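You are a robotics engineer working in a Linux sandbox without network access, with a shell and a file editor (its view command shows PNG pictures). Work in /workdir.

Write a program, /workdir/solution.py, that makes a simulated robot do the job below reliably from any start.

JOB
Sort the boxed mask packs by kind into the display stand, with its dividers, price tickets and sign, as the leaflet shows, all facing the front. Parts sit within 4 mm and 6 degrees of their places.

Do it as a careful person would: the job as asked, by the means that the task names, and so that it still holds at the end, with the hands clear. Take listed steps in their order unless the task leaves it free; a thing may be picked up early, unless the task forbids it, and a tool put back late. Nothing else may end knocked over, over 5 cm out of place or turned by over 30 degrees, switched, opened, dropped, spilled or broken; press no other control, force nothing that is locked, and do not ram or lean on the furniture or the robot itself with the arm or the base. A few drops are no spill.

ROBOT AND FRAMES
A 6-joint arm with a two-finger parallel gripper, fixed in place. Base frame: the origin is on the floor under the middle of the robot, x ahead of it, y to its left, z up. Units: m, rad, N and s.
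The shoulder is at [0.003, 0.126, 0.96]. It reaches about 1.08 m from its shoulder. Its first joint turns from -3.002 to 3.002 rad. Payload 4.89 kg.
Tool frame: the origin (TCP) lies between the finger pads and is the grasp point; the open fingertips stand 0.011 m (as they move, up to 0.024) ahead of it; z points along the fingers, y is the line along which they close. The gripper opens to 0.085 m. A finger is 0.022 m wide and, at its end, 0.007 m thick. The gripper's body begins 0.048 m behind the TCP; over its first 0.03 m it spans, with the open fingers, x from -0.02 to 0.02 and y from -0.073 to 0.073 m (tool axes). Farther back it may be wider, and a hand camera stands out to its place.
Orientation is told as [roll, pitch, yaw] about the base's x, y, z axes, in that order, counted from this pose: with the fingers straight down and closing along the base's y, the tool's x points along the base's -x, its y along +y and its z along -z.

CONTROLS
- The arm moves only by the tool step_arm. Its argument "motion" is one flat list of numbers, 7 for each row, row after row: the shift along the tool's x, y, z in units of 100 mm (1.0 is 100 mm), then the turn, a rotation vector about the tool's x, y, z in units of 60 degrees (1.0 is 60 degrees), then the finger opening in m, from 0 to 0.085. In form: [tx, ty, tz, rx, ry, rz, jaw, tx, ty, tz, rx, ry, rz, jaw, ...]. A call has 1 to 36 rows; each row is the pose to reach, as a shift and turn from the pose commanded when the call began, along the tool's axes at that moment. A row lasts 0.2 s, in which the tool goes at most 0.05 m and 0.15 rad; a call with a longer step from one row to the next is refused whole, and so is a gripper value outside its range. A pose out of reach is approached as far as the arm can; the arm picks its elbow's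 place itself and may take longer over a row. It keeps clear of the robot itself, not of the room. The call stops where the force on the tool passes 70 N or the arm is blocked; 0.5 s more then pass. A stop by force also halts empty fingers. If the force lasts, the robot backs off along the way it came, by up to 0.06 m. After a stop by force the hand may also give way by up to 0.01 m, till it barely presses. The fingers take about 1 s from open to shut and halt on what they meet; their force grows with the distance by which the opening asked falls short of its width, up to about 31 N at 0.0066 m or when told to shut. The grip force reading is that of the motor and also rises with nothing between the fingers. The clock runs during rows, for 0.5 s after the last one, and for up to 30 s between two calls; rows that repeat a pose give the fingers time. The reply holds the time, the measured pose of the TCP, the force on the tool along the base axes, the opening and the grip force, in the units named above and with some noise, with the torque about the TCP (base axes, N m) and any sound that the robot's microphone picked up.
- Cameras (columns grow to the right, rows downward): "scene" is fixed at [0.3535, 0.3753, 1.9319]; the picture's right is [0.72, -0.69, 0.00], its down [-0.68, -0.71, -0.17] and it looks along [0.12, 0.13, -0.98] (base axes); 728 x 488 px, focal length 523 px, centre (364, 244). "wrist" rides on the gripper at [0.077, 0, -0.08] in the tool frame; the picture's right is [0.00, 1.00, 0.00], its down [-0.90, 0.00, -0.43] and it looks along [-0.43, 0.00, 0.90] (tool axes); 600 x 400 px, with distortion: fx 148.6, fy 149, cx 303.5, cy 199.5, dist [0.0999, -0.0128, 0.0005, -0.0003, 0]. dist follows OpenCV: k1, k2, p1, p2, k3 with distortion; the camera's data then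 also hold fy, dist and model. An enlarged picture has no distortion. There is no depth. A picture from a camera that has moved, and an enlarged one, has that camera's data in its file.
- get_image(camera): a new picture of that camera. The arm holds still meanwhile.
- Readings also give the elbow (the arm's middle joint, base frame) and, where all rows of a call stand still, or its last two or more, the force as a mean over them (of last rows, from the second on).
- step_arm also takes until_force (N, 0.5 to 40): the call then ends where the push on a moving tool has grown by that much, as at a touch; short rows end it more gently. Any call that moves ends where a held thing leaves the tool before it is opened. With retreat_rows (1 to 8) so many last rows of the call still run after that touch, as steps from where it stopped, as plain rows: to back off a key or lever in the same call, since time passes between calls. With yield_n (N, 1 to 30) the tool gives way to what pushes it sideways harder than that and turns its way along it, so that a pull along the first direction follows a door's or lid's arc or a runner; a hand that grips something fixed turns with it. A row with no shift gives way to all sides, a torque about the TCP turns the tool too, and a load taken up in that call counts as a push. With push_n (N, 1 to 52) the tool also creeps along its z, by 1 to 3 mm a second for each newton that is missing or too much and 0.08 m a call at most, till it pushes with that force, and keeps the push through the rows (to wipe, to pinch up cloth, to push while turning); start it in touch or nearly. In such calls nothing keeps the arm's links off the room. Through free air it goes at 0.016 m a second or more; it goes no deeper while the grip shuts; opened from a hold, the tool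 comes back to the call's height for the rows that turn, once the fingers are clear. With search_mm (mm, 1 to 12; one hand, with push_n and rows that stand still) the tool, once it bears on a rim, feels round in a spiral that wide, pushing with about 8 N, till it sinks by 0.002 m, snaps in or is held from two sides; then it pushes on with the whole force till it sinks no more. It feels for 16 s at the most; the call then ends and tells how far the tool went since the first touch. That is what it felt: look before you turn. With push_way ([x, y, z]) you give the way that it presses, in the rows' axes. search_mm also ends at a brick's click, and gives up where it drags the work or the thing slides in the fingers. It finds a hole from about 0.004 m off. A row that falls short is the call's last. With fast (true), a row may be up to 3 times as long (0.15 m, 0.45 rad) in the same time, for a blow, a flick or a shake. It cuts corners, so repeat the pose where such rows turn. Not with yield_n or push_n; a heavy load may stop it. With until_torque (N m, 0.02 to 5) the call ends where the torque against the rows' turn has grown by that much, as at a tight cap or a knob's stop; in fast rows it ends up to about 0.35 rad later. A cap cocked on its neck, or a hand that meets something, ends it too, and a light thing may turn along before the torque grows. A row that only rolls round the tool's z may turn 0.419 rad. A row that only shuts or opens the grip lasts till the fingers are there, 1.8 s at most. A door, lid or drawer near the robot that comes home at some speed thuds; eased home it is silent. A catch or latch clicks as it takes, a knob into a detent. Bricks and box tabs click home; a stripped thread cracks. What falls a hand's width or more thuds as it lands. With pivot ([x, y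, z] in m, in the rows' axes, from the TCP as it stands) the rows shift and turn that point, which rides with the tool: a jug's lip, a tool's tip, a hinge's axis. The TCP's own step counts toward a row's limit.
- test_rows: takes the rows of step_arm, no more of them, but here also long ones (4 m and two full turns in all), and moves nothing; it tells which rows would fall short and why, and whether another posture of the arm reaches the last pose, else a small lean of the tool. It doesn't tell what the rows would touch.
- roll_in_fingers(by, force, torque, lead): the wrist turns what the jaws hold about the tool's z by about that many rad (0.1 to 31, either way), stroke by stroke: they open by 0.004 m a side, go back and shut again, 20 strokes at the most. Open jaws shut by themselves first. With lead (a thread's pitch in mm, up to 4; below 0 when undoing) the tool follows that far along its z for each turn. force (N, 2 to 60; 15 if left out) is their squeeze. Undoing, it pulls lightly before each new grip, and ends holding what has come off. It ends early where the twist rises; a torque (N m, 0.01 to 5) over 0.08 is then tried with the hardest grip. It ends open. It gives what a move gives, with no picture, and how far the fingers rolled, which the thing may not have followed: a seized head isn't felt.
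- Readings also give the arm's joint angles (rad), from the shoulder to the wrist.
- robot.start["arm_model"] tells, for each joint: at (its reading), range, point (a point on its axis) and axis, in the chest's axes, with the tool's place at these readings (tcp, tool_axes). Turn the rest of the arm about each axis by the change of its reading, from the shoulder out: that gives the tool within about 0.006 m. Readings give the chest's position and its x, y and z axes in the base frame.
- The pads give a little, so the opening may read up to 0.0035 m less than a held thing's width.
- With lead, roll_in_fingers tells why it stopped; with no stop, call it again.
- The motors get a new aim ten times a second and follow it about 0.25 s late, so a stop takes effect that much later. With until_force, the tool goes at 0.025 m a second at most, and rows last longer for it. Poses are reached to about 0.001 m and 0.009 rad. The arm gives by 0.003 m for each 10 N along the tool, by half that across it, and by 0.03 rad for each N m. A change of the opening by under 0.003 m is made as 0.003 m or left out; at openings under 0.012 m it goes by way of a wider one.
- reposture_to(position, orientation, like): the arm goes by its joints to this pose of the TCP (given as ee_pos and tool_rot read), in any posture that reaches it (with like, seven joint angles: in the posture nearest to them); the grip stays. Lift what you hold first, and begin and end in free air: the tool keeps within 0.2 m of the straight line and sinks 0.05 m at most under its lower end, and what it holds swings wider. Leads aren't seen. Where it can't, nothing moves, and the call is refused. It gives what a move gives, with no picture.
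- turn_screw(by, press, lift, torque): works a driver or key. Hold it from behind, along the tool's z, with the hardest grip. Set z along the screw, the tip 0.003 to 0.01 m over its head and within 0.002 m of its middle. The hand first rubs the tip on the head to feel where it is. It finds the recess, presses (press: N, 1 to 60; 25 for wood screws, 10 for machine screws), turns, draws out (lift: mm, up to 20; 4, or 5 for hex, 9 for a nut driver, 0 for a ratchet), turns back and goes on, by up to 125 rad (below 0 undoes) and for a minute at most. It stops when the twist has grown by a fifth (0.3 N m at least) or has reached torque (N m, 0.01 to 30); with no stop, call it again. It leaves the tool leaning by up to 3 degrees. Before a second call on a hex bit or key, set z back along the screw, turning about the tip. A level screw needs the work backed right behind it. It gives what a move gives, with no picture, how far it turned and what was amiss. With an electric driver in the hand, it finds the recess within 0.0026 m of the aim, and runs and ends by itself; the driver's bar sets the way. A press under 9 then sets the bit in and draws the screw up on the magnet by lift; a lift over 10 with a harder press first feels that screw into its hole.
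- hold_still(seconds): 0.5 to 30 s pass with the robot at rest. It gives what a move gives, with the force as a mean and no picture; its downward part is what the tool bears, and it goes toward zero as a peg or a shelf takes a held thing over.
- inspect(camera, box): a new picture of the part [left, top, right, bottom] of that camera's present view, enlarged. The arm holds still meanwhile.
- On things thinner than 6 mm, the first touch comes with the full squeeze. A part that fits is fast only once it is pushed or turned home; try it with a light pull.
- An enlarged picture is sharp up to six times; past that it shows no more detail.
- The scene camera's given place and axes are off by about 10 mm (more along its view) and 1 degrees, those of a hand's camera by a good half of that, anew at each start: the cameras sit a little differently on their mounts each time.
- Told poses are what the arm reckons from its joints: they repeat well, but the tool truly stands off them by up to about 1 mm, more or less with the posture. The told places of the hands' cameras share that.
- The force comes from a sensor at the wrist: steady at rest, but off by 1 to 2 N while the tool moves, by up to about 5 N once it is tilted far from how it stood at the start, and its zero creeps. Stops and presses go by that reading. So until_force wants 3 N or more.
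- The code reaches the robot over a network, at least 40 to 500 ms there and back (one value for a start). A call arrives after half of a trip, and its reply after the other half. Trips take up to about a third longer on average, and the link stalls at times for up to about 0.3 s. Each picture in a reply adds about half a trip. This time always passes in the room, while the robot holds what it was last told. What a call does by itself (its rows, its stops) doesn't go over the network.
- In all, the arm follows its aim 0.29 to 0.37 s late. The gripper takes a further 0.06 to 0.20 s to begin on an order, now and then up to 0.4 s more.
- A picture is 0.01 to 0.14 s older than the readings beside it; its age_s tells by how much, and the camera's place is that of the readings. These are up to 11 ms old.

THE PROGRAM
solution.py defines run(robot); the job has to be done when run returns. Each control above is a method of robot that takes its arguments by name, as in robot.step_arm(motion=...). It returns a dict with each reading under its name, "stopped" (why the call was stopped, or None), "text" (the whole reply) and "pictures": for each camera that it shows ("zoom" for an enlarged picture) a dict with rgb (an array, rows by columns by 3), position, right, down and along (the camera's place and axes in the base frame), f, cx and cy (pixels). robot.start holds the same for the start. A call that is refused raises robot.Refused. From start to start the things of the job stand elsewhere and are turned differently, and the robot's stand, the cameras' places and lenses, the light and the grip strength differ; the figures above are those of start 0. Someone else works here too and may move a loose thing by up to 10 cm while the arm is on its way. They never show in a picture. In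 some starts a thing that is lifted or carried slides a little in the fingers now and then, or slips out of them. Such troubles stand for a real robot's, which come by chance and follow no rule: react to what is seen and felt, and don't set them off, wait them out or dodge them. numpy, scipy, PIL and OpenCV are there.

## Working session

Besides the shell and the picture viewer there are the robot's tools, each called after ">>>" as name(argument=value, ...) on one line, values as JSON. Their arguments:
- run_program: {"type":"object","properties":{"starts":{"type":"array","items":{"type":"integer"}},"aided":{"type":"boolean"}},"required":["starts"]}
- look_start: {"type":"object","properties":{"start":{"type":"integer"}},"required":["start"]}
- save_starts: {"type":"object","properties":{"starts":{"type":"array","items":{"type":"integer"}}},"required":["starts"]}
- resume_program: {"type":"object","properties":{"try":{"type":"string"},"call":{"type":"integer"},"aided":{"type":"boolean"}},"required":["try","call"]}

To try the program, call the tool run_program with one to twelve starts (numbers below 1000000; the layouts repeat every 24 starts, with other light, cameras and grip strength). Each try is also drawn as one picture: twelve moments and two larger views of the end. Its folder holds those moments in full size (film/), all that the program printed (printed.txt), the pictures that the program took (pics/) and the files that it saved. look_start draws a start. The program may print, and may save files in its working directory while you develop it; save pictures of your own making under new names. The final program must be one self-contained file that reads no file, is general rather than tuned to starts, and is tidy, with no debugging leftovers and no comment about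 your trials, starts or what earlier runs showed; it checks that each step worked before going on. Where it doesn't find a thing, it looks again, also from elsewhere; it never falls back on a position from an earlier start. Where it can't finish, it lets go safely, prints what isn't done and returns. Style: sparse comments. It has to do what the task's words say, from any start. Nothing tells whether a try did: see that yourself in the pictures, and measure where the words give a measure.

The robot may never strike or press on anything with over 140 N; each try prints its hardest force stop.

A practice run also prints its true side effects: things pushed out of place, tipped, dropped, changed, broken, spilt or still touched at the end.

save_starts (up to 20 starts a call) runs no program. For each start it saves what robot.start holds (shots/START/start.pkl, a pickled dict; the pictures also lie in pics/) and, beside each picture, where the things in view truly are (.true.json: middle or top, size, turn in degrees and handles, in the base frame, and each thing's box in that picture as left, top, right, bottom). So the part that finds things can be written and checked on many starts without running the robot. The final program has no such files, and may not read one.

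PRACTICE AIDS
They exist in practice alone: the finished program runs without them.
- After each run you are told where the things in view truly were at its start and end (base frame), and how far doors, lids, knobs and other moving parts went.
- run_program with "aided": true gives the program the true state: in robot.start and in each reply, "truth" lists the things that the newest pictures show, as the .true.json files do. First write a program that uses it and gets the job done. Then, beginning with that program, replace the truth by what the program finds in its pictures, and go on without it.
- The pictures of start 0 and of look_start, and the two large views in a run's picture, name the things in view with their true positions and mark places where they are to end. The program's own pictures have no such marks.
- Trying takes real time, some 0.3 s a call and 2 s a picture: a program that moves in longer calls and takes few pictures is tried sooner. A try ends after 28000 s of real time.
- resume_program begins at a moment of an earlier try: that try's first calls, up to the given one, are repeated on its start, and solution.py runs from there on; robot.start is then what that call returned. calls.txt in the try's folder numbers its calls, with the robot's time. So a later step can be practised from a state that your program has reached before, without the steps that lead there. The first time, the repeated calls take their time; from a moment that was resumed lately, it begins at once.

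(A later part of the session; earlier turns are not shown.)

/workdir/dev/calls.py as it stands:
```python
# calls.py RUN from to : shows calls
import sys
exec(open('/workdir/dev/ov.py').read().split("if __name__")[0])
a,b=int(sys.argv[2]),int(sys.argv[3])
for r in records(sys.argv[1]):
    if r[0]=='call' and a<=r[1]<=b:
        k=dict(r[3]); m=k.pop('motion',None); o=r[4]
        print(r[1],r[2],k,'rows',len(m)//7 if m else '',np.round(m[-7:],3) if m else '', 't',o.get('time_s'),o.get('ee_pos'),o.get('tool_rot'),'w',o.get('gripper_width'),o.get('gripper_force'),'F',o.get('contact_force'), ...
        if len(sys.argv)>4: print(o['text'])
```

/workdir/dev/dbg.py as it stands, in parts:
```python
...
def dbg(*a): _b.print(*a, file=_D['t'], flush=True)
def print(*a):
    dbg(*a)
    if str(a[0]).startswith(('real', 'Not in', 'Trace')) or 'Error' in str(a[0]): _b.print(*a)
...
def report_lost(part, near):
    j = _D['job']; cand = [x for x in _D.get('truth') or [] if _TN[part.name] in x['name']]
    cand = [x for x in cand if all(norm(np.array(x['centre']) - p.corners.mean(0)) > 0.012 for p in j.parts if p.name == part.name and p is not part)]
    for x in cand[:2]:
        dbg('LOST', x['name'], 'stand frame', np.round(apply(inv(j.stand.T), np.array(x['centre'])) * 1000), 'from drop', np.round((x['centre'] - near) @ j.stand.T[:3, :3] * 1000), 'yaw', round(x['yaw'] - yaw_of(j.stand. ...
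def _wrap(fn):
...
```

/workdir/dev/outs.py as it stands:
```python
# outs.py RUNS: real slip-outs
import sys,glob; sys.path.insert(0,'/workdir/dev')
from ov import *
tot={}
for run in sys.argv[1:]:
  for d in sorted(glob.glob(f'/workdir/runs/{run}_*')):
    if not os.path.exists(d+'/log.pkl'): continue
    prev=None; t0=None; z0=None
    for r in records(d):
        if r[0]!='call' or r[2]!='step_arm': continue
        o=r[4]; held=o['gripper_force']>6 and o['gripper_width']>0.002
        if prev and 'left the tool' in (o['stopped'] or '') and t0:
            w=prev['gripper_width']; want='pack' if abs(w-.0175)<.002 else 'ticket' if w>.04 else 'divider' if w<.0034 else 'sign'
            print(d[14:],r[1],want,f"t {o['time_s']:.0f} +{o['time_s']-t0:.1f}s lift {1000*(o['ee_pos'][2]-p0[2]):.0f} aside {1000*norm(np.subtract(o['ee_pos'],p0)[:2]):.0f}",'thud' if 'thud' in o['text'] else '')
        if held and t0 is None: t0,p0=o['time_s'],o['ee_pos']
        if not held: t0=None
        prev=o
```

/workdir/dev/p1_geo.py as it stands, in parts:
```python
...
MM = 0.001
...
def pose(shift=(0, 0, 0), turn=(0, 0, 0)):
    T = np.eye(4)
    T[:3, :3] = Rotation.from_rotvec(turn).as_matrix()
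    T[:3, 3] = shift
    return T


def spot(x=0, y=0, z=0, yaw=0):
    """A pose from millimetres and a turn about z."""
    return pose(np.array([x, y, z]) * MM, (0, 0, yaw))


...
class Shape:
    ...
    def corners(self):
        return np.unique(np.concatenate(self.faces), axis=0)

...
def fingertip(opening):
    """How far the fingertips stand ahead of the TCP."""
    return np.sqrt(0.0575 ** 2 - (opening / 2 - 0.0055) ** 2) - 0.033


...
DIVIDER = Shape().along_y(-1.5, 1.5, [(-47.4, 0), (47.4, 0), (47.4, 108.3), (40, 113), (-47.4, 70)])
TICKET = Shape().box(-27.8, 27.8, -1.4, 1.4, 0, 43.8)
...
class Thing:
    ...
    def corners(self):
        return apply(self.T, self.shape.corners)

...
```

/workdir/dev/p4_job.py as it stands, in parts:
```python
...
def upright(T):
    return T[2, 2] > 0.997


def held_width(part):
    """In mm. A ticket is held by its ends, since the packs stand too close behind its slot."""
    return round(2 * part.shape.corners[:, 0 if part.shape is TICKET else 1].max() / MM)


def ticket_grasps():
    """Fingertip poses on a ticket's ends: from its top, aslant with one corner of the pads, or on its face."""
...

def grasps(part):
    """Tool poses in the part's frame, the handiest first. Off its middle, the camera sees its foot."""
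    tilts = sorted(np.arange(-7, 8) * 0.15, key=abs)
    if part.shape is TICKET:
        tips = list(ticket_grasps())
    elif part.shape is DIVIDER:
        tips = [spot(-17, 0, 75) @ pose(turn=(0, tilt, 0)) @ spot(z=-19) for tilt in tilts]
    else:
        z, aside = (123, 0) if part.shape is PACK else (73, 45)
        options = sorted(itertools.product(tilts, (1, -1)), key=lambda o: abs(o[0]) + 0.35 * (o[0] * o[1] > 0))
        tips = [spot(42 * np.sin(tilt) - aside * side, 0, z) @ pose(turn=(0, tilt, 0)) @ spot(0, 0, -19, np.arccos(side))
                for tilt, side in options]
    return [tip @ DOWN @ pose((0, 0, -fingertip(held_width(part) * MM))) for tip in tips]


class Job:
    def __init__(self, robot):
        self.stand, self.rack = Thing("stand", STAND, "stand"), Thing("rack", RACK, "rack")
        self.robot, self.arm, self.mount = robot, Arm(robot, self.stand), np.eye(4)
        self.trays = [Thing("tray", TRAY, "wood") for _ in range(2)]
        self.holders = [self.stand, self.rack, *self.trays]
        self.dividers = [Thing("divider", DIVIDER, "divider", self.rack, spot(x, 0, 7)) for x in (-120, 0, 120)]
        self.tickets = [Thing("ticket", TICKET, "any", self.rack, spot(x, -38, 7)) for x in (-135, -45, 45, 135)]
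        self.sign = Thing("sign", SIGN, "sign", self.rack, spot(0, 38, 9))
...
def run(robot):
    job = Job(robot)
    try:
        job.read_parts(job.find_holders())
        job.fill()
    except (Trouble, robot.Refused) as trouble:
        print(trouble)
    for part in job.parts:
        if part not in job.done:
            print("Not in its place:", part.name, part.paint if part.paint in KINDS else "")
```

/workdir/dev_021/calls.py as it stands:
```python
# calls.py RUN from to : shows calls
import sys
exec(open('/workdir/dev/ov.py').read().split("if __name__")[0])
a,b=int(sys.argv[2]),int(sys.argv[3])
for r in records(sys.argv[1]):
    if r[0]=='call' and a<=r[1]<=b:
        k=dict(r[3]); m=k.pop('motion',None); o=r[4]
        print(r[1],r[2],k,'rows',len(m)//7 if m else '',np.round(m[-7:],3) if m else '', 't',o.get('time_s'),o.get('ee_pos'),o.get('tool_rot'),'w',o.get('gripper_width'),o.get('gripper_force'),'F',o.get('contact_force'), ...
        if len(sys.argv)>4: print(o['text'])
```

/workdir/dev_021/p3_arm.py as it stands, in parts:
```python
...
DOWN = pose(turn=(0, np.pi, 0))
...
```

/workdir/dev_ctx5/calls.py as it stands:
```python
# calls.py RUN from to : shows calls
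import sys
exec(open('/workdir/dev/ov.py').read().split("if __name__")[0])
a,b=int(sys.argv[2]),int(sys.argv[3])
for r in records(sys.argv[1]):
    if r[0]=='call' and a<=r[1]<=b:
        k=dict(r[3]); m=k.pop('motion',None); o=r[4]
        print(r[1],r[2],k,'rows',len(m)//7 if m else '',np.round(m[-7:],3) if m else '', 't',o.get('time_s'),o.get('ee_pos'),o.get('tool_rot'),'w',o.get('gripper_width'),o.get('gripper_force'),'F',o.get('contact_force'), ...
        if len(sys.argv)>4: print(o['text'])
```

```bash
cd /workdir; python dev/events.py 022 34 35 37 38 39 41 | sed 's/"a ticket is not to be seen"/NTBS/g; s/"there is no way to take hold of a ticket"/NOWAY/g; s/"Not in its place: /"NIP /g; s/"a ticket slipped out of the fingers"/SLIP/g' | cut -c1-900; cat dev/events.py | head -30
```

```text
022_start34  |paccl g5/1.6/2.6 |pacpa s3(0.3,0.5,-3.9) |ticcl "DROPPED cloth down0.06" found 0.99 None NOWAY |ticki "DROPPED kids lift0.06" found 1.01 rack |ticki s6(0.1,0.6,0.5) s7(0.2,1,-0.1) s13(0.3,1.1,-5.3) p0.7/5.4/1.4/0.94 |ticpa "DROPPED pale fly" found 0.94 None NOWAY |ticpi "DROPPED pink fly" found 0.42 rack NTBS found 0.46 rack NTBS found 0.29 rack NTBS |sigsi "NIP ticket pink" "NIP ticket cloth" "NIP ticket pale"
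022_start35  |divdi g0.5/3.1/3.7 |pacpi g4.5/0.6/2.6 |ticki "DROPPED kids fly" found 0.95 None |ticki>tray "the fingers missed a ticket" found 0.97 None |ticki>tray "the fingers missed a ticket" found 0.97 None |ticki>tray "the fingers missed a ticket" found 0.98 None |ticki>tray "the fingers missed a ticket" found 0.97 None |ticki>tray "the fingers missed a ticket" found 0.97 None |ticki>tray "the fingers missed a ticket" found 0.98 None |sigsi "NIP ticket kids"
022_start37  |divdi g0/3/4.1 |paccl g4/3.6/2.6 |pacpi g5/0.1/1.8 |ticki "DROPPED kids lift0.10" found 0.98 None |ticki>tray "the fingers missed a ticket" found 0.98 None |ticki>tray "the fingers missed a ticket" found 0.99 None |ticki>tray "the fingers missed a ticket" found 0.97 None |ticki>tray "the fingers missed a ticket" found 0.99 None |ticki>tray "the fingers missed a ticket" found 0.98 None |ticki>tray p1.3/-8.4/-11.6/0.3 SLIP found 0.99 None |sigsi "NIP ticket kids"
022_start38  |ticcl "DROPPED cloth fly" found 0.99 None NOWAY |ticpa "DROPPED pale lift0.17" found 0.75 rack |ticpa "a ticket is not where it was" found 0.75 rack |ticpa "a ticket is not where it was" found 0.72 rack |ticpa "a ticket is not where it was" found 0.78 rack |ticpa "a ticket is not where it was" found 0.82 rack |ticpa "a ticket is not where it was" found 0.76 rack |ticpa "the fingers missed a ticket" found 0.65 rack NTBS |sigsi "NIP ticket cloth" "NIP ticket pale"
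022_start39  |ticcl "DROPPED cloth lift0.14" found 1.0 None NOWAY |ticki "DROPPED kids fly" found 0.98 None NOWAY |ticpa "DROPPED pale down0.14" found 1.02 stand |ticpi s5(1.3,0.9,0.6) s7(1.1,1.1,0.4) s6(0.2,0.7,0.5) s7(0.4,1,0.5) s7(1,1.3,0.2) |sigsi "NIP ticket kids" "NIP ticket cloth"
022_start41  |packi g-0.5/-4.6/1.4 s136(-4.1,1.3,-2.3) s135(-4.1,0.6,-2.6) g-0.4/-8.8/2.4 "a pack has turned too far in the fingers" s15(-13.6,-0.4,-8.1) |packi s80(-0.5,0.7,-2) |ticcl "DROPPED cloth lift0.12" found 0.99 None NOWAY |ticki "DROPPED kids lift0.15" found 0.48 rack NTBS found 1.0 None NOWAY |sigsi "NIP ticket kids" "NIP ticket cloth"
# events.py RUN [starts]: everything that wasn't plain, one line per start
import sys,re,glob
for d in sorted(glob.glob(f'/workdir/runs/{sys.argv[1]}_*')):
    if sys.argv[2:] and d.split('start')[1] not in sys.argv[2:]: continue
    o=''; cur=''; said=False
    def add(t):
        global o,said
        o+=('' if said else ' |'+cur)+' '+t; said=True
    for l in open(d+'/dbg.txt'):
        w=l.split(); num=lambda s:[float(x) for x in re.findall(r'-?\d+\.?\d*(?:e[+-]\d+)?',s)]
        if l.startswith('==='): cur=w[1][:3]+w[2][:2]+('' if w[3]=='stand' else '>'+w[3]); said=False
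        elif l.startswith('gauge'):
            a=num(l)
            if abs(a[0])>3.2 or abs(a[1])>1.3 or a[2]<1.3: add(f'g{a[0]:g}/{a[1]:g}/{a[2]:g}')
        elif l.startswith('   print slide'):
            a=num(l)
            if max(abs(a[0]),abs(a[2]),abs(a[4]))>1.5 or a[6]<0.8: add(f'p{a[0]:g}/{a[2]:g}/{a[4]:g}/{a[6]:g}')
        elif l.startswith('seated'):
            a=num(l)
            if abs(a[2])>3: add(f's{a[2]:.0f}'+(f'({a[6]:g},{a[7]:g},{a[8]:g})' if len(a)>8 and abs(a[6])<30 else ''))
        elif l.startswith('   found'): add(f'found {w[1]} {w[2]}')
        elif l[0] not in ' [' and not l.startswith(('grip','scene','mount','real','LOST')): add('"'+l.strip()[:45]+'"')
    print(d[14:],o)
```

```bash
cd /workdir; n=$(grep -n "=== ticket pink" runs/022_start39/dbg.txt | head -1 | cut -d: -f1); tail -n +$n runs/022_start39/dbg.txt | grep -v "colour\|align" | sed 's/the force on the tool changed.*//' | cut -c1-150 | head -28;  grep -n "seated.* 80\.\|seated.* 79\." runs/022_start41/dbg.txt; n=$(grep -n "seated.* 80\.\|seated.* 79\." runs/022_start41/dbg.txt | head -1 | cut -d: -f1); sed -n "$((n-10)),$((n+8))p" runs/022_start41/dbg.txt | sed 's/the force on the tool changed.*//' | cut -c1-150
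```

```text
=== ticket pink stand [153. -81.  14.] grasp [ 0.    0.22 -0.98] -0.0
grip 0.056 [ 0.4 -0.9  1.3]
   print slide [0. 0. 0. 0. 0. 0.] 0.98  TRUE-EST 1.0 0.9 0.3 -0.9 tilt 0/0.2
   <call 379 t=778.4 F=[0.1, 0.2, 0.4] stopped in row 14: 
   mouth False -2 [0.1 0.2 0.4]
seated [-0.9 -0.5  4.8 -0.3  0.2 -0.1]  TRUE-EST 1.3 0.9 0.6 -0.9 tilt 1/0.3
   print slide [0. 0. 0. 0. 0. 0.] 0.98  TRUE-EST 0.6 1.2 0.4 -0.9 tilt 0/0.2
   <call 384 t=787.7 F=[0.1, -1.0, 1.3] stopped in row 13: 
   mouth False 0 [ 0.1 -1.   1.3]
seated [ 0.9 -0.1  7.1 -0.1  0.1  0.4]  TRUE-EST 1.1 1.1 0.4 -0.4 tilt 0/0.2
   print slide [0. 0. 0. 0. 0. 0.] 0.98  TRUE-EST 1.0 0.5 0.7 -0.9 tilt 0/0.2
   <call 389 t=796.9 F=[-0.6, 0.0, 0.7] stopped in row 13: 
   mouth False -1 [-0.6  0.   0.7]
seated [ 0.2 -0.4  5.9 -0.2  0.1 -0.1]  TRUE-EST 0.2 0.7 0.5 -0.9 tilt 0/0.2
   print slide [0. 0. 0. 0. 0. 0.] 0.98  TRUE-EST 0.8 0.2 0.2 -0.9 tilt 0/0.2
   <call 394 t=806.2 F=[0.6, -0.5, 1.3] stopped in row 13: 
   mouth False 0 [ 0.6 -0.5  1.3]
seated [ 0.2 -0.5  6.9 -0.1  0.1 -0.1]  TRUE-EST 0.4 1.0 0.5 -0.9 tilt 0/0.2
   print slide [0. 0. 0. 0. 0. 0.] 0.98  TRUE-EST 1.0 1.0 0.5 -1.0 tilt 0/0.2
   <call 399 t=815.4 F=[0.5, -0.5, 1.8] stopped in row 13: 
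   mouth False 0 [ 0.5 -0.5  1.8]
seated [ 0.5  0.   7.1 -0.1  0.1  0.4]  TRUE-EST 1.0 1.3 0.2 -0.4 tilt 0/0.2
   print slide [0. 0. 0. 0. 0. 0.] 0.98  TRUE-EST 0.7 1.3 0.7 -0.9 tilt 1/0.3
   mouth True -7 [ 0.8 -0.4  1.2]
seated [ 0.4  0.4 -0.1  0.4 -0.2  0.3]  TRUE-EST 0.3 1.1 0.4 -0.4 tilt 0/0.5
   HELD t=826.5 w=0.064 z=0.014  TRUE-EST 0.3 1.0 -3.6 -0.4 tilt 0/0.5
   off [-1.5 -0.7  1.4  0.2 -0.3  0.1]
   off [-1.5 -0.7  1.4  0.2 -0.3  0.1]
167:seated [-1.3  0.2 79.5  0.1 -0.  -0.2]  TRUE-EST -0.5 0.7 -2.0 0.0 tilt 1/0.3
   [v70 align pack18 f=273] 0.97 d=-20.9 1.2 1.8 0.4 -1.0 0.2 TRUE-EST -3.0 -1.3 -2.0 -0.0 tilt 0/1.2
   colour pack kids 0.74
=== pack kids stand [-51. -35.   8.] grasp [ 0.  0. -1.] -1.0
   [v71 align rack2 f=268] 0.85 d=-1.1 -1.3 0.4 -0.4 -0.1 -0.1
   [v71 align pack18 f=268] 0.81 d=-2.4 -0.3 0.0 -0.0 -0.0 -0.0 TRUE-EST -1.9 -1.8 -2.4 0.0 tilt 0/1.2
grip 0.0175 [-0.1 -0.1  0. ]
gauge [0.  1.1] 3.2  TRUE-EST -0.6 0.8 -1.3 0.1 tilt 1/0.5
   [v75 align stand1 f=405] 0.82 d=-0.4 1.2 -0.0 0.2 0.1 0.3 TRUE-EST 0.3 0.6 0.0 -0.2 tilt 0/0.2
   <call 215 t=415.5 F=[-0.3, -0.3, -0.1] stopped in row 33: 
   mouth False -3 [-0.3 -0.3 -0.1]
seated [-1.3  0.2 79.5  0.1 -0.  -0.2]  TRUE-EST -0.5 0.7 -2.0 0.0 tilt 1/0.3
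   HELD t=418.3 w=0.0175 z=0.210  TRUE-EST 0.3 0.8 -1.9 -0.4 tilt 2/0.4
gauge [0.5 1.3] 4.1  TRUE-EST -0.4 1.0 -1.9 -0.4 tilt 1/0.1
   [v79 align stand1 f=405] 0.86 d=0.4 -0.1 -0.2 0.2 0.1 0.0 TRUE-EST -0.3 0.7 0.2 -0.2 tilt 0/0.2
   mouth True -11 [-0.2 -0.4 -0.4]
seated [-0.1 -0.9  1.8 -0.2 -0.   0.2]  TRUE-EST 0.0 0.8 -1.1 -0.4 tilt 0/0.1
   [v80 align stand1 f=284] 0.83 d=0.2 -0.5 0.1 0.1 0.1 -0.1 TRUE-EST -0.3 1.0 -0.1 -0.1 tilt 0/0.1
   [v80 align pack18 f=284] 0.92 d=1.8 3.3 0.1 1.5 -0.8 -0.2 TRUE-EST -1.0 -1.1 -0.7 0.1 tilt 0/1.8
   colour pack kids 0.81
```

```bash
cd /workdir; cat > dev/tick.py <<'E'
# tick.py RUNS: every ticket insertion into the stand
import sys,re,glob
for run in sys.argv[1:]:
  for d in sorted(glob.glob(f'/workdir/runs/{run}_*')):
    o=''; on=False; st=None
    for l in open(d+'/dbg.txt'):
        num=lambda s:[float(x) for x in re.findall(r'-?\d+\.?\d*(?:e[+-]\d+)?',s)]
        if l.startswith('==='):
            on='ticket' in l and 'stand' in l
            if on: o+=f"\n    {l.split()[2]} g{num(l.split('grasp')[1])[:3]}"
        if not on: continue
        if 'align stand' in l and 'TRUE' in l: st=num(l.split('TRUE-EST')[1])[:3]
        if l.startswith('   mouth'): F=num(l)[1:]
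        if l.startswith('seated'):
            a=num(l); o+=f" s{a[2]:.0f}"+(f"(dx{a[0]+a[6]-st[0]:.1f},dy{a[1]+a[7]-st[1]:.1f})" if len(a)>8 and st else '')+(f"F{F}" if a[2]>2 else '')
    print(d[14:],o)
E
python dev/tick.py 022 | cut -c1-330
```

```text
022_start34 
    cloth g[0.0, 0.22, -0.98]
    kids g[0.0, 0.22, -0.98]
    kids g[0.0, 0.22, -0.98] s6(dx0.3,dy0.3)F[-0.7, -0.6, -0.5] s7(dx-0.5,dy1.2)F[-1.1, -0.3, -0.4] s13(dx0.7,dy1.1)F[-0.4, -0.7, 0.9] s-0(dx0.6,dy0.3)
    pale g[0.0, 0.22, -0.98]
    pink g[0.0, 0.22, -0.98]
022_start35 
    cloth g[0.0, 0.22, -0.98] s-0(dx-0.4,dy-0.4)
    kids g[0.0, 0.22, -0.98]
    pale g[0.0, 0.22, -0.98] s-0(dx-0.1,dy-1.9)
    pink g[0.0, 0.22, -0.98] s0(dx0.2,dy-3.3)
022_start37 
    cloth g[0.0, 0.22, -0.98] s0(dx0.8,dy-1.1)
    kids g[0.0, 0.22, -0.98]
    pale g[0.0, 0.22, -0.98] s0(dx0.5,dy-0.9)
    pink g[0.0, 0.22, -0.98] s0(dx-0.4,dy-0.7)
022_start38 
    cloth g[0.0, 0.22, -0.98]
    kids g[0.0, 0.22, -0.98] s1(dx-0.1,dy0.6)
    pale g[0.0, 0.22, -0.98]
    pale g[0.0, 0.22, -0.98]
    pale g[0.0, 0.22, -0.98]
    pale g[0.0, 0.22, -0.98]
    pale g[0.0, 0.22, -0.98]
    pale g[0.0, 0.22, -0.98]
    pale g[0.0, 0.22, -0.98]
    pink g[0.0, 0.22, -0.98] s1(dx-0.3,dy0.2)
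022_start39 
    cloth g[0.0, 0.22, -0.98]
    kids g[0.0, 0.22, -0.98]
    pale g[0.0, 0.22, -0.98]
    pink g[0.0, 0.22, -0.98] s5(dx-0.2,dy-2.0)F[0.1, 0.2, 0.4] s7(dx1.3,dy-1.7)F[0.1, -1.0, 1.3] s6(dx-0.3,dy-2.1)F[-0.6, 0.0, 0.7] s7(dx-0.1,dy-1.8)F[0.6, -0.5, 1.3] s7(dx0.8,dy-1.1)F[0.5, -0.5, 1.8] s-0(dx0.3,dy-1.1)
022_start41 
    cloth g[0.0, 0.22, -0.98]
    kids g[0.0, 0.22, -0.98]
    pale g[0.0, 0.22, -0.98] s1(dx0.6,dy1.0)
    pink g[0.0, 0.22, -0.98] s-0(dx-0.1,dy0.2)
022_start46 
    cloth g[0.0, 0.22, -0.98] s0(dx0.2,dy-1.3)
    kids g[0.0, 0.22, -0.98] s-0(dx0.8,dy-1.6)
    pale g[0.0, 0.22, -0.98]
    pale g[0.0, 0.22, -0.98]
    pale g[0.0, 0.22, -0.98] s6(dx-0.3,dy-0.6)F[0.2, -0.2, 0.4] s5(dx0.6,dy-1.2)F[0.3, -0.5, 0.3] s7(dx-0.3,dy-0.8)F[0.2, -0.4, 0.5] s-0(dx-0.4,dy-0.6)
    pink g[0.0, 0.22, -0.98]
    pink g[0.0, 0.22, -0.98] s3(dx1.0,dy-0.4)F[0.8, 0.0, 1.0]
022_start48 
    cloth g[0.0, 0.22, -0.98]
    kids g[0.0, 0.22, -0.98]
    kids g[0.0, 0.22, -0.98] s0(dx0.6,dy-0.8)
    pale g[0.0, 0.22, -0.98]
    pale g[0.0, 0.22, -0.98]
    pink g[0.0, 0.22, -0.98]
```

```bash
cd /workdir; for s in 34 35 37 38 39 41 46 48; do echo "== $s"; grep -h "DROPPED\|   found\|LOST.*ticket\|no way\|missed\|=== ticket.*tray" runs/022_start$s/dbg.txt | awk '/DROPPED/{on=1} on' | sed 's/LOST price ticket//; s/stand frame//; s/  */ /g; s/TRUE-EST/E/' | cut -c1-105 | uniq | awk '/DROPPED/{c=0} {c++} c<6'; done | cut -c1-110 | head -120; cat dev/t_flat.py
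```

```text
== 34
DROPPED cloth down0.06
 found 0.99 None [-181. 119. 6. 10. 114. 135.] E 0.2 -1.7 -0.2 163.0 tilt 101/80.5
LOST black price ticket [-154. -110. 6.] from drop [ 1. -32. 6.] yaw 0 tilt 101
there is no way to take hold of a ticket
DROPPED kids lift0.06
 found 1.01 rack [-136. -38. 29. -1. 1. 1.] E 0.4 0.5 -0.6 1.0 tilt 0/1.2
LOST green price ticket [ -93. -263. 29.] from drop [ 1. -1. 29.] yaw 7 tilt 0
DROPPED pale fly
 found 0.94 None [ 13. 14. 20. -0. -168. -63.] E -0.5 0.9 -1.6 0.7 tilt 42/138.6
LOST white price ticket [ 51. -196. 22.] from drop [-83. -16. 22.] yaw 6 tilt 42
there is no way to take hold of a ticket
DROPPED pink fly
 found 0.42 rack [-42. -42. 28. 7. -1. 0.] 
LOST pink price ticket [ -37. -370. -738.] from drop [ -65. -153. -738.] yaw 16 tilt 90
 found 0.46 rack [-43. -42. 22. 10. 0. 0.] 
LOST pink price ticket [ -37. -370. -738.] from drop [ -65. -153. -738.] yaw 16 tilt 90
== 35
DROPPED kids fly
 found 0.95 None [-100. -81. 5. 94. 4. 10.] E -1.0 -4.1 -0.7 -137.0 tilt 90/94.6
LOST green price ticket [-127. -268. 0.] from drop [ 15. -69. 1.] yaw 5 tilt 90
=== ticket kids tray [ 0. 5. 43.] grasp [ 0. -1. -0.] -0.0
the fingers missed a ticket
== 37
DROPPED kids lift0.10
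 found 0.98 None [-148. -78. 4. 13. 120. 127.] E -0.7 -3.0 -1.1 135.1 tilt 90/86.8
LOST green price ticket [-140. -266. 1.] from drop [-12. -44. 1.] yaw -7 tilt 90
=== ticket kids tray [ 0. 5. 43.] grasp [ 0. -1. -0.] -0.0
the fingers missed a ticket
== 38
DROPPED cloth fly
 found 0.99 None [-110. 109. 2. -4. 127. 125.] E -0.1 -2.0 1.1 -80.2 tilt 90/90.5
LOST black price ticket [-131. -124. 0.] from drop [ 0. -22. 1.] yaw -1 tilt 90
there is no way to take hold of a ticket
DROPPED pale lift0.17
 found 0.75 rack [134. -38. 28. -1. 2. 0.] E 4.6 0.6 6.3 -0.0 tilt 11/2.0
LOST white price ticket [ 114. -281. 34.] from drop [ 5. 1. 34.] yaw -2 tilt 11
 found 0.75 rack [134. -39. 28. -2. 2. 0.] E 4.9 0.8 6.1 0.0 tilt 11/2.7
LOST white price ticket [ 114. -281. 34.] from drop [ 5. 0. 34.] yaw -2 tilt 11
== 39
DROPPED cloth lift0.14
 found 1.0 None [ 90. -100. 3. 40. 97. 103.] E -0.1 -2.4 1.2 -172.6 tilt 90/85.7
LOST black price ticket [ 113. -304. 2.] from drop [ 52. -58. 1.] yaw -42 tilt 90
there is no way to take hold of a ticket
DROPPED kids fly
 found 0.98 None [38. 86. 2. 78. 46. 48.] E -0.4 -1.6 0.4 176.2 tilt 90/87.0
LOST green price ticket [ 46. -126. 0.] from drop [113. -1. 1.] yaw -115 tilt 90
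there is no way to take hold of a ticket
DROPPED pale down0.14
 found 1.02 stand [ 48. 132. 31. -4. 0. -5.] E -0.0 1.1 0.3 -0.6 tilt 4/4.2
LOST white price ticket [ 51. -79. 32.] from drop [ 1. 4. 32.] yaw -1 tilt 4
== 41
DROPPED cloth lift0.12
 found 0.99 None [ 46. -64. 11. 115. 0. 0.] E 0.8 0.2 -0.5 -179.9 tilt 115/115.2
LOST black price ticket [ 79. -285. 11.] from drop [ 5. -24. 11.] yaw 6 tilt 115
there is no way to take hold of a ticket
DROPPED kids lift0.15
 found 0.48 rack [-138. -42. 23. 12. -1. 0.] 
LOST green price ticket [-112. -189. 6.] from drop [-10. 94. 6.] yaw -1 tilt 101
 found 1.0 None [-133. 52. 6. 6. 135. 111.] E 0.7 -0.0 -0.0 -8.6 tilt 101/100.5
LOST green price ticket [-112. -189. 6.] from drop [-10. 94. 6.] yaw -1 tilt 101
== 46
DROPPED pale lift0.11
 found 1.05 rack [135. -38. 28. 0. 0. -0.] E 1.3 0.2 0.6 0.4 tilt 0/0.7
LOST white price ticket [ 134. -225. 30.] from drop [ 2. -0. 29.] yaw 5 tilt 0
 found 1.05 rack [135. -37. 28. -1. -0. -0.] E 0.6 0.3 0.4 0.6 tilt 0/0.3
LOST white price ticket [ 133. -224. 30.] from drop [ 1. 2. 29.] yaw 5 tilt 0
DROPPED pink fly
 found 0.0 None [ 2.000e+01 -7.020e+02 -1.711e+03 -1.000e+00 0.000e+00 4.100e+01] E 536.0 306.0 1719.1 28
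LOST pink price ticket [ 224. -280. 2.] from drop [ 175. -118. 2.] yaw 74 tilt 90
 found 0.0 None [ 2.000e+01 -7.020e+02 -1.711e+03 -1.000e+00 0.000e+00 4.100e+01] E 536.0 306.0 1719.1 28
LOST pink price ticket [ 224. -280. 2.] from drop [ 175. -118. 2.] yaw 74 tilt 90
== 48
DROPPED cloth lift0.17
 found 0.3 rack [ 41. -43. 24. 13. -0. -0.] E 11.2 13.1 12.3 -34.3 tilt 75/13.2
LOST black price ticket [ 61. -222. 42.] from drop [ 8. 6. 40.] yaw -35 tilt 75
 found 0.53 rack [ 42. -43. 21. 15. -2. -1.] E 10.9 14.3 15.2 -34.0 tilt 75/15.1
LOST black price ticket [ 61. -222. 42.] from drop [ 8. 6. 40.] yaw -35 tilt 75
DROPPED kids lift0.13
 found 0.98 None [-233. -27. 2. 91. 13. 10.] E -1.6 -1.7 -0.4 145.4 tilt 90/91.9
LOST black price ticket [ 61. -222. 42.] from drop [187. 7. 40.] yaw -35 tilt 75
LOST green price ticket [-227. -216. 3.] from drop [-101. 14. 1.] yaw 14 tilt 90
=== ticket kids tray [ 0. 92. 43.] grasp [ 0. 0.96 -0.27] -0.0
DROPPED pale lift0.15
 found 0.41 rack [140. -42. 25. 14. 0. 0.] 
LOST black price ticket [ 60. -221. 39.] from drop [-84. 5. 40.] yaw -35 tilt 75
LOST white price ticket [ 274. -255. 0.] from drop [130. -28. 1.] yaw -39 tilt 90
 found 0.99 None [266. -67. 2. 85. -29. -32.] E -0.6 -1.7 0.0 28.6 tilt 90/88.0
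DROPPED pink lift0.08
 found 0.99 None [-93. -70. 6. 104. -1. 0.] E -0.6 -2.7 0.8 -177.1 tilt 97/103.5
LOST black price ticket [ 60. -223. 42.] from drop [98. 1. 40.] yaw -35 tilt 75
LOST pink price ticket [ -86. -261. 6.] from drop [-48. -37. 4.] yaw -1 tilt 97
=== ticket pink tray [ 0. 5. 43.] grasp [ 0. -1. -0.] -0.0
import sys; a=sys.argv[1:]; sys.argv=['x']; sys.path.insert(0,'/workdir/dev')
from t_plan import *
def flat(x,y,z,yaw,up,slope=0): return spot(x,y,z+1.4,yaw*DEG)@pose(turn=(-up*90*DEG+slope*DEG,0,0))@spot(z=-22)
for s in map(int,a):
    j=mk(s); seats={}
    for parts,seat in list(j.steps())[:16]:
        p=next(p for p in parts if p not in seats); seats[p]=seat; p.parent,p.local=j.stand,seat
    p=j.tickets[0]; seat=spot(-51,-81,10); o=f'{s}: '; t0=time.time()
    gap=(inv(j.rack.T)@j.stand.T)[1,3]*1000
    for name,T in [('rail up',j.rack.T@flat(-135,-3,24.8,0,1)),('rail down',j.rack.T@flat(-135,-3,24.8,180,-1)),('front down',j.rack.T@flat(-135,-80,0,10,-1)),('front up',j.rack.T@flat(-135,-80,0,-40,1)),('gap',j.stand.T@flat(-51,-116,0,5,-1)),('gap up',j.stand.T@flat(-51,-116,0,0,1)),('trough',j.rack.T@flat(-45,-14,18,0,1,50))]:
        p.parent,p.local=None,T; o+=f'{name}: {route(j,p,seat)} | '
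    print(o,f'gap {gap:.0f} {time.time()-t0:.0f}s')
```

```bash
cd /workdir; n=$(grep -n "=== ticket kids tray" runs/022_start35/dbg.txt | head -1 | cut -d: -f1); tail -n +$n runs/022_start35/dbg.txt | grep -v "colour\|align ticket.*0\.[0-6][0-9] d" | sed 's/the force on the tool changed.*//' | cut -c1-150 | head -12; python dev/calls.py 022_start35 396 402 | cut -c1-230;  n=$(grep -n "=== ticket pink tray" runs/022_start46/dbg.txt | head -1 | cut -d: -f1); tail -n +$n runs/022_start46/dbg.txt | grep -v "colour" | sed 's/the force on the tool changed.*//' | cut -c1-150 | head -40
```

```text
=== ticket kids tray [ 0.  5. 43.] grasp [ 0. -1. -0.] -0.0
   [v112 align ticket20 f=507] 0.71 d=0.4 -0.3 -0.4 0.6 -0.7 0.0 TRUE-EST -1.2 -3.7 -0.3 -140.3 tilt 90/95.2
   print 1.0 [0.009 0.007 0.008]
   <call 348 t=704.1 F=[0.2, -1.0, 1.1] stopped in row 5: 
grip 0.0528 [-3.4 -0.4  6.7]
the fingers missed a ticket
   [v115 align ticket20 f=380] 0.96 d=-0.8 -8.5 -0.5 -13.8 4.8 -3.2 TRUE-EST 0.6 -2.7 1.6 -82.2 tilt 90/90.3
   [v115 align ticket20 f=380] 0.97 d=0.1 -0.3 0.0 -0.5 -0.0 -0.4 TRUE-EST 0.6 -2.5 1.6 -92.2 tilt 90/89.8
   [v115 align ticket20 f=380] 0.99 d=-3.4 1.5 2.0 -0.3 5.4 3.1 TRUE-EST -0.4 -2.0 -1.5 -80.7 tilt 90/89.5
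   [v115 align ticket20 f=380] 0.97 d=0.1 0.3 0.1 0.2 -0.2 0.1 TRUE-EST -0.4 -2.2 -1.5 -84.0 tilt 90/89.7
   [v115 align ticket20 f=380] 0.98 d=2.2 2.3 2.0 -0.1 -9.9 2.4 TRUE-EST -0.7 -2.6 -1.6 -92.2 tilt 90/90.1
   [v115 align ticket20 f=380] 0.97 d=-0.2 -0.1 0.0 0.1 0.0 0.6 TRUE-EST -0.6 -2.5 -1.6 -93.7 tilt 90/90.3
396 inspect {'camera': 'wrist', 'box': [180, 87, 423, 249]} rows   t None None None w None None F None None STOP None
397 step_arm {} rows 9 [-0.418 -0.014  1.731  0.028 -0.042 -0.106  0.068] t 888.4 [0.3236, 0.4615, 0.8676] [-0.026, -0.04, 0.991] w 0.0681 0.0 F [-0.6, -0.3, -0.7] [0.05, -0.11, 0.03] STOP None
398 inspect {'camera': 'wrist', 'box': [215, 116, 392, 234]} rows   t None None None w None None F None None STOP None
399 step_arm {'until_force': 8} rows 7 [ 0.032  0.024  1.024  0.003  0.011 -0.013  0.068] t 893.9 [0.3247, 0.4622, 0.7648] [-0.035, -0.028, 1.007] w 0.0681 0.0 F [-1.0, -1.1, -0.2] [0.16, -0.15, 0.02] STOP None
400 step_arm {'until_force': 4} rows 5 [ 0.006  0.004  0.077 -0.003  0.001  0.002  0.068] t 895.6 [0.325, 0.4621, 0.7581] [-0.031, -0.028, 1.007] w 0.0684 1.2 F [-0.1, -1.9, 2.3] [0.2, 0.05, 0.05] STOP None
401 step_arm {} rows 2 [0.    0.    0.    0.    0.    0.    0.052] t 898.3 [0.325, 0.4622, 0.7624] [-0.033, -0.031, 1.003] w 0.0525 0.1 F [-1.0, -0.6, 1.2] [0.11, -0.12, 0.01] STOP stopped in row 2: the held thing left the tool; t
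402 step_arm {} rows 2 [0.    0.    0.    0.    0.    0.    0.068] t 899.8 [0.3249, 0.4623, 0.7616] [-0.033, -0.031, 1.003] w 0.0684 0.0 F [-0.4, -0.7, -0.5] [0.11, -0.08, 0.01] STOP None
=== ticket pink tray [ 0.  5. 43.] grasp [ 0.  1. -0.] -0.0
   [v151 align ticket21 f=519] 0.95 d=0.0 0.4 -0.4 -1.9 0.2 0.3 TRUE-EST 0.9 0.9 -0.8 73.4 tilt 90/89.6
   print -1.0 [0.009 0.292 0.151]
grip 0.0561 [1.2 0.7 6.1]
   print slide [-0.   0.   0.   0.   0.2  0. ] 0.56  TRUE-EST -0.6 -0.1 -0.3 123.8 tilt 91/90.1
   [v154 align tray3 f=261] 0.97 d=0.4 0.4 0.2 -0.0 -0.0 -0.0
   <call 467 t=1018.8 F=[0.1, 0.2, 1.4] stopped in row 12: 
   mouth False 1 [0.1 0.2 1.4]
seated [-0.  -1.4  0.5  0.2  0.  -0. ]  TRUE-EST -0.9 0.1 0.1 -0.5 tilt 90/89.7
   [v155 align tray3 f=411] 0.89 d=-0.2 -0.0 0.4 -0.1 0.0 0.0
   [v155 align ticket21 f=411] 1.00 d=-0.1 0.4 0.9 -1.6 0.2 0.0 TRUE-EST -1.0 -0.2 -0.3 179.7 tilt 90/91.5
   print -1.0 [0.005 0.269 0.138]
=== ticket pink tray [  0. -48.  43.] grasp [ 0.  1. -0.] -0.0
   [v156 align tray3 f=201] 0.97 d=0.1 0.1 0.6 -0.1 0.0 -0.0
   [v156 align ticket21 f=201] 1.00 d=0.1 -0.4 0.0 1.2 -0.2 -0.0 TRUE-EST -0.9 0.8 -0.2 176.7 tilt 90/90.3
   print -1.0 [0.034 0.317 0.125]
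grip 0.0561 [0.3 1.5 6.7]
   print slide [0. 0. 0. 0. 0. 0.] 0.79  TRUE-EST 0.7 0.1 -2.2 95.6 tilt 90/90.0
   [v159 align tray4 f=260] 0.95 d=0.5 -0.1 0.1 0.0 -0.0 0.0
   <call 483 t=1059.1 F=[0.2, 0.5, 0.9] stopped in row 13: 
   mouth False 1 [0.2 0.5 0.9]
seated [ 0.8 -0.8  0.  -0.2 -0.   0.1]  TRUE-EST 0.5 0.2 -2.3 -143.1 tilt 90/90.2
   [v160 align tray4 f=627] 0.81 d=-0.0 -0.1 -0.0 0.1 -0.0 -0.0
   [v160 align ticket21 f=627] 0.98 d=1.2 -2.1 -3.7 -1.0 -0.1 -0.2 TRUE-EST 1.5 2.0 1.8 166.6 tilt 90/90.9
   print -1.0 [0.007 0.302 0.143]
=== ticket pink rack [135. -38.   7.] grasp [ 0.    0.89 -0.45] -0.0
   [v161 align tray4 f=201] 0.99 d=0.0 1.3 0.2 -0.1 -0.0 -0.0
   [v161 align ticket21 f=201] 1.00 d=0.1 0.9 1.6 0.5 -0.1 0.0 TRUE-EST 1.4 1.7 -1.3 163.2 tilt 90/90.6
   print -1.0 [0.005 0.293 0.118]
grip 0.0561 [0.1 0.4 0.8]
   print slide [ 0.   0.   0.2  0.  -0.   0. ] 0.97  TRUE-EST 1.0 1.2 -1.3 0.3 tilt 1/0.4
   [v164 align rack2 f=341] 0.88 d=-0.6 -0.4 0.2 0.2 0.0 -0.1
   mouth True -7 [ 2.7 -1.1  2.2]
seated [-0.4  0.3  1.   0.5 -0.1 -0.3]  TRUE-EST 1.7 1.1 -0.9 0.4 tilt 1/0.8
   [v165 align rack2 f=709] 0.89 d=-0.3 0.1 -0.3 0.4 -0.3 0.1
   [v165 align ticket21 f=709] 1.00 d=-0.4 0.5 -0.4 -0.2 0.3 -0.1 TRUE-EST 1.2 1.1 0.2 0.2 tilt 0/0.2
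   print -1.0 [  nan 0.302 0.134]
=== ticket pink stand [153. -81.  14.] grasp [ 0.    0.22 -0.98] -0.0
   [v166 align rack2 f=323] 0.83 d=0.8 0.3 0.1 0.4 -0.1 -0.1
   [v166 align ticket21 f=323] 1.00 d=-0.0 0.1 0.0 -0.2 -0.0 -0.0 TRUE-EST 0.5 0.8 0.3 0.3 tilt 0/0.2
```

```bash
cd /workdir; cp -r dev dev_022; cat dev/t_plan.py; python - <<'E'
import re
p='/workdir/dev/p4_job.py'; s=open(p).read()
a=s.index('def grasps(part):'); b=s.index('class Job:')
s=s[:a]+'''def grasps(part):
    """Tool poses in the part's frame, the handiest first: held over its middle, a part that slides stays upright."""
    tilts = sorted(np.arange(-7, 8) * 0.15, key=abs)
    if part.shape is TICKET:
        tips = list(ticket_grasps())
    elif part.shape is DIVIDER:
        tips = [spot(x, 0, 83 + x / 2) @ pose(turn=(0, tilt, 0)) @ spot(z=-19) for x in (-4, -17) for tilt in tilts]
    else:
        options = [(tilt, side, aside) for tilt, side, aside in itertools.product(tilts, (1, -1), (0, 0.5, 1))
                   if aside >= (abs(tilt) - 0.62) / 0.3 or aside == 1]
        options.sort(key=lambda o: abs(o[0]) + 0.35 * (o[0] * o[1] > 0) + 0.8 * o[2])
        top, width = part.shape.corners.max(0)[[2, 0]] / MM
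        tips = [spot(0.9 * width * aside * np.sin(tilt), 0, top - 12) @ pose(turn=(0, tilt, 0)) @ spot(0, 0, -19, np.arccos(side))
                for tilt, side, aside in options]
    return [tip @ DOWN @ pose((0, 0, -fingertip(held_width(part) * MM))) for tip in tips]


'''+s[b:]
open(p,'w').write(s)
E
```

```text
import pickle,time,sys
exec(''.join(open(f'/workdir/dev/{p}.py').read() for p in ('p1_geo','p2_see','p3_arm','p4_job')))
def dbg(*a): pass
L=pickle.load(open('dev/layouts.pkl','rb'))
def mk(s):
    class R: start=pickle.load(open(f'shots/{s}/start.pkl','rb'))
    j=Job(R)
    for h,(c,y) in zip(j.holders,L[s]): h.T=pose((c[0],c[1],TABLE),(0,0,y*DEG))
    for p,k in zip(j.packs+j.tickets,'kids cloth pale cloth kids cloth pink pale kids pink pale pink kids pink cloth pale'.split()): p.paint=k
    for i in (3,7): j.packs[i].local=j.packs[i].local@spot(yaw=np.pi)
    return j
def route(j,p,seat):
    o=''
    for _ in range(4):
        m=j.next_move(p,seat,0) or j.next_move(p,seat,2)
        if m is None: return o+'!!'
        h,pl,g=m
        o+=(('L' if g[0,0]<0 else 'R')+'%d'%round(-np.arcsin(g[0,2])/0.15)) if p.name!='ticket' else ('F' if g[1,0]<0 or g[2,0]>0.9 else 'B')+'%d'%round(np.arctan2(g[1,2],-g[2,2])/DEG)+'d%d'%round(62.9-g[2,3]*1000)
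        if h is j.stand: return o+('' if upright(pl) else '/%d'%round(np.arccos(pl[2,2])/DEG))
        o+='>'+h.name[0]+'>'; p.parent,p.local=h,pl
    return o+'??'
if __name__=='__main__':
  for s in map(int,sys.argv[1:]) if sys.argv[1:] else range(24):
    j=mk(s); o=f'{s}: '; t0=time.time(); seats={}
    for parts,seat in j.steps():
        parts=sorted((p for p in parts if p not in seats),key=lambda part: (part.local[0, 0] > 0, -norm(part.T[:2, 3])))
        p=next((p for p in parts if j.next_move(p,seat,0)),parts[0]); seats[p]=seat
        r=route(j,p,seat)
        if r not in ('L0','R0'): o+=p.name[0]+(str(j.packs.index(p)) if p in j.packs else '')+r+' '
        p.parent,p.local=j.stand,seat
    print(o,f'{time.time()-t0:.0f}s')
```

```bash
cd /workdir; python - <<'E'
p='/workdir/dev/t_plan.py'; s=open(p).read()
s=s.replace("""'%d'%round(-np.arcsin(g[0,2])/0.15)) if""","""'%d'%round(-np.arcsin(g[0,2])/0.15)+(lambda x:'@%d'%x if abs(x)>5 else '')(round(1000*(g@(0,0,0.005,1))[0]))) if""")
open(p,'w').write(s)
E
(python dev/t_plan.py $(seq 0 11) > tmp/p1.txt &  python dev/t_plan.py $(seq 12 23) > tmp/p2.txt; wait); cat tmp/p1.txt tmp/p2.txt | sed 's/tF-\?13d25 //g; s/tB-\?13d25 //g'
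```

```text
0: p3L-1 p5L3@18 p1R3@18 p4R2 p8R2 sR3/8  10s
1:  2s
2: p5R3 p4R1  3s
3: p5R1  2s
4: tF13d19  2s
5: p5R1 tF13d22  2s
6:  2s
7: p5R1  2s
8:  2s
9: p5R3 p4L1  3s
10: p5R2 tF13d22  3s
11:  2s
12: p5R1  2s
13: p5R3@18 p4R2  6s
14: tF13d19 tF13d19  2s
15: p5L5@29 p1R3 p4R2 tF13d22 tF13d22 sR4  6s
16: p5R1 tF13d22  2s
17: p5R5@29 p1R1 p3L-1>t>R3 p4L3 p8R1 tF13d19 tF13d22 sR3  12s
18: p5R3 p4R1 sR1  3s
19: p5R2  2s
20: p3L-1 p5R5@29 p1R1 p4R3 sR3  3s
21: p5R3 tF13d22 tF13d19  2s
22: p5R3 p1R2 sR1/8  3s
23:  1s
```

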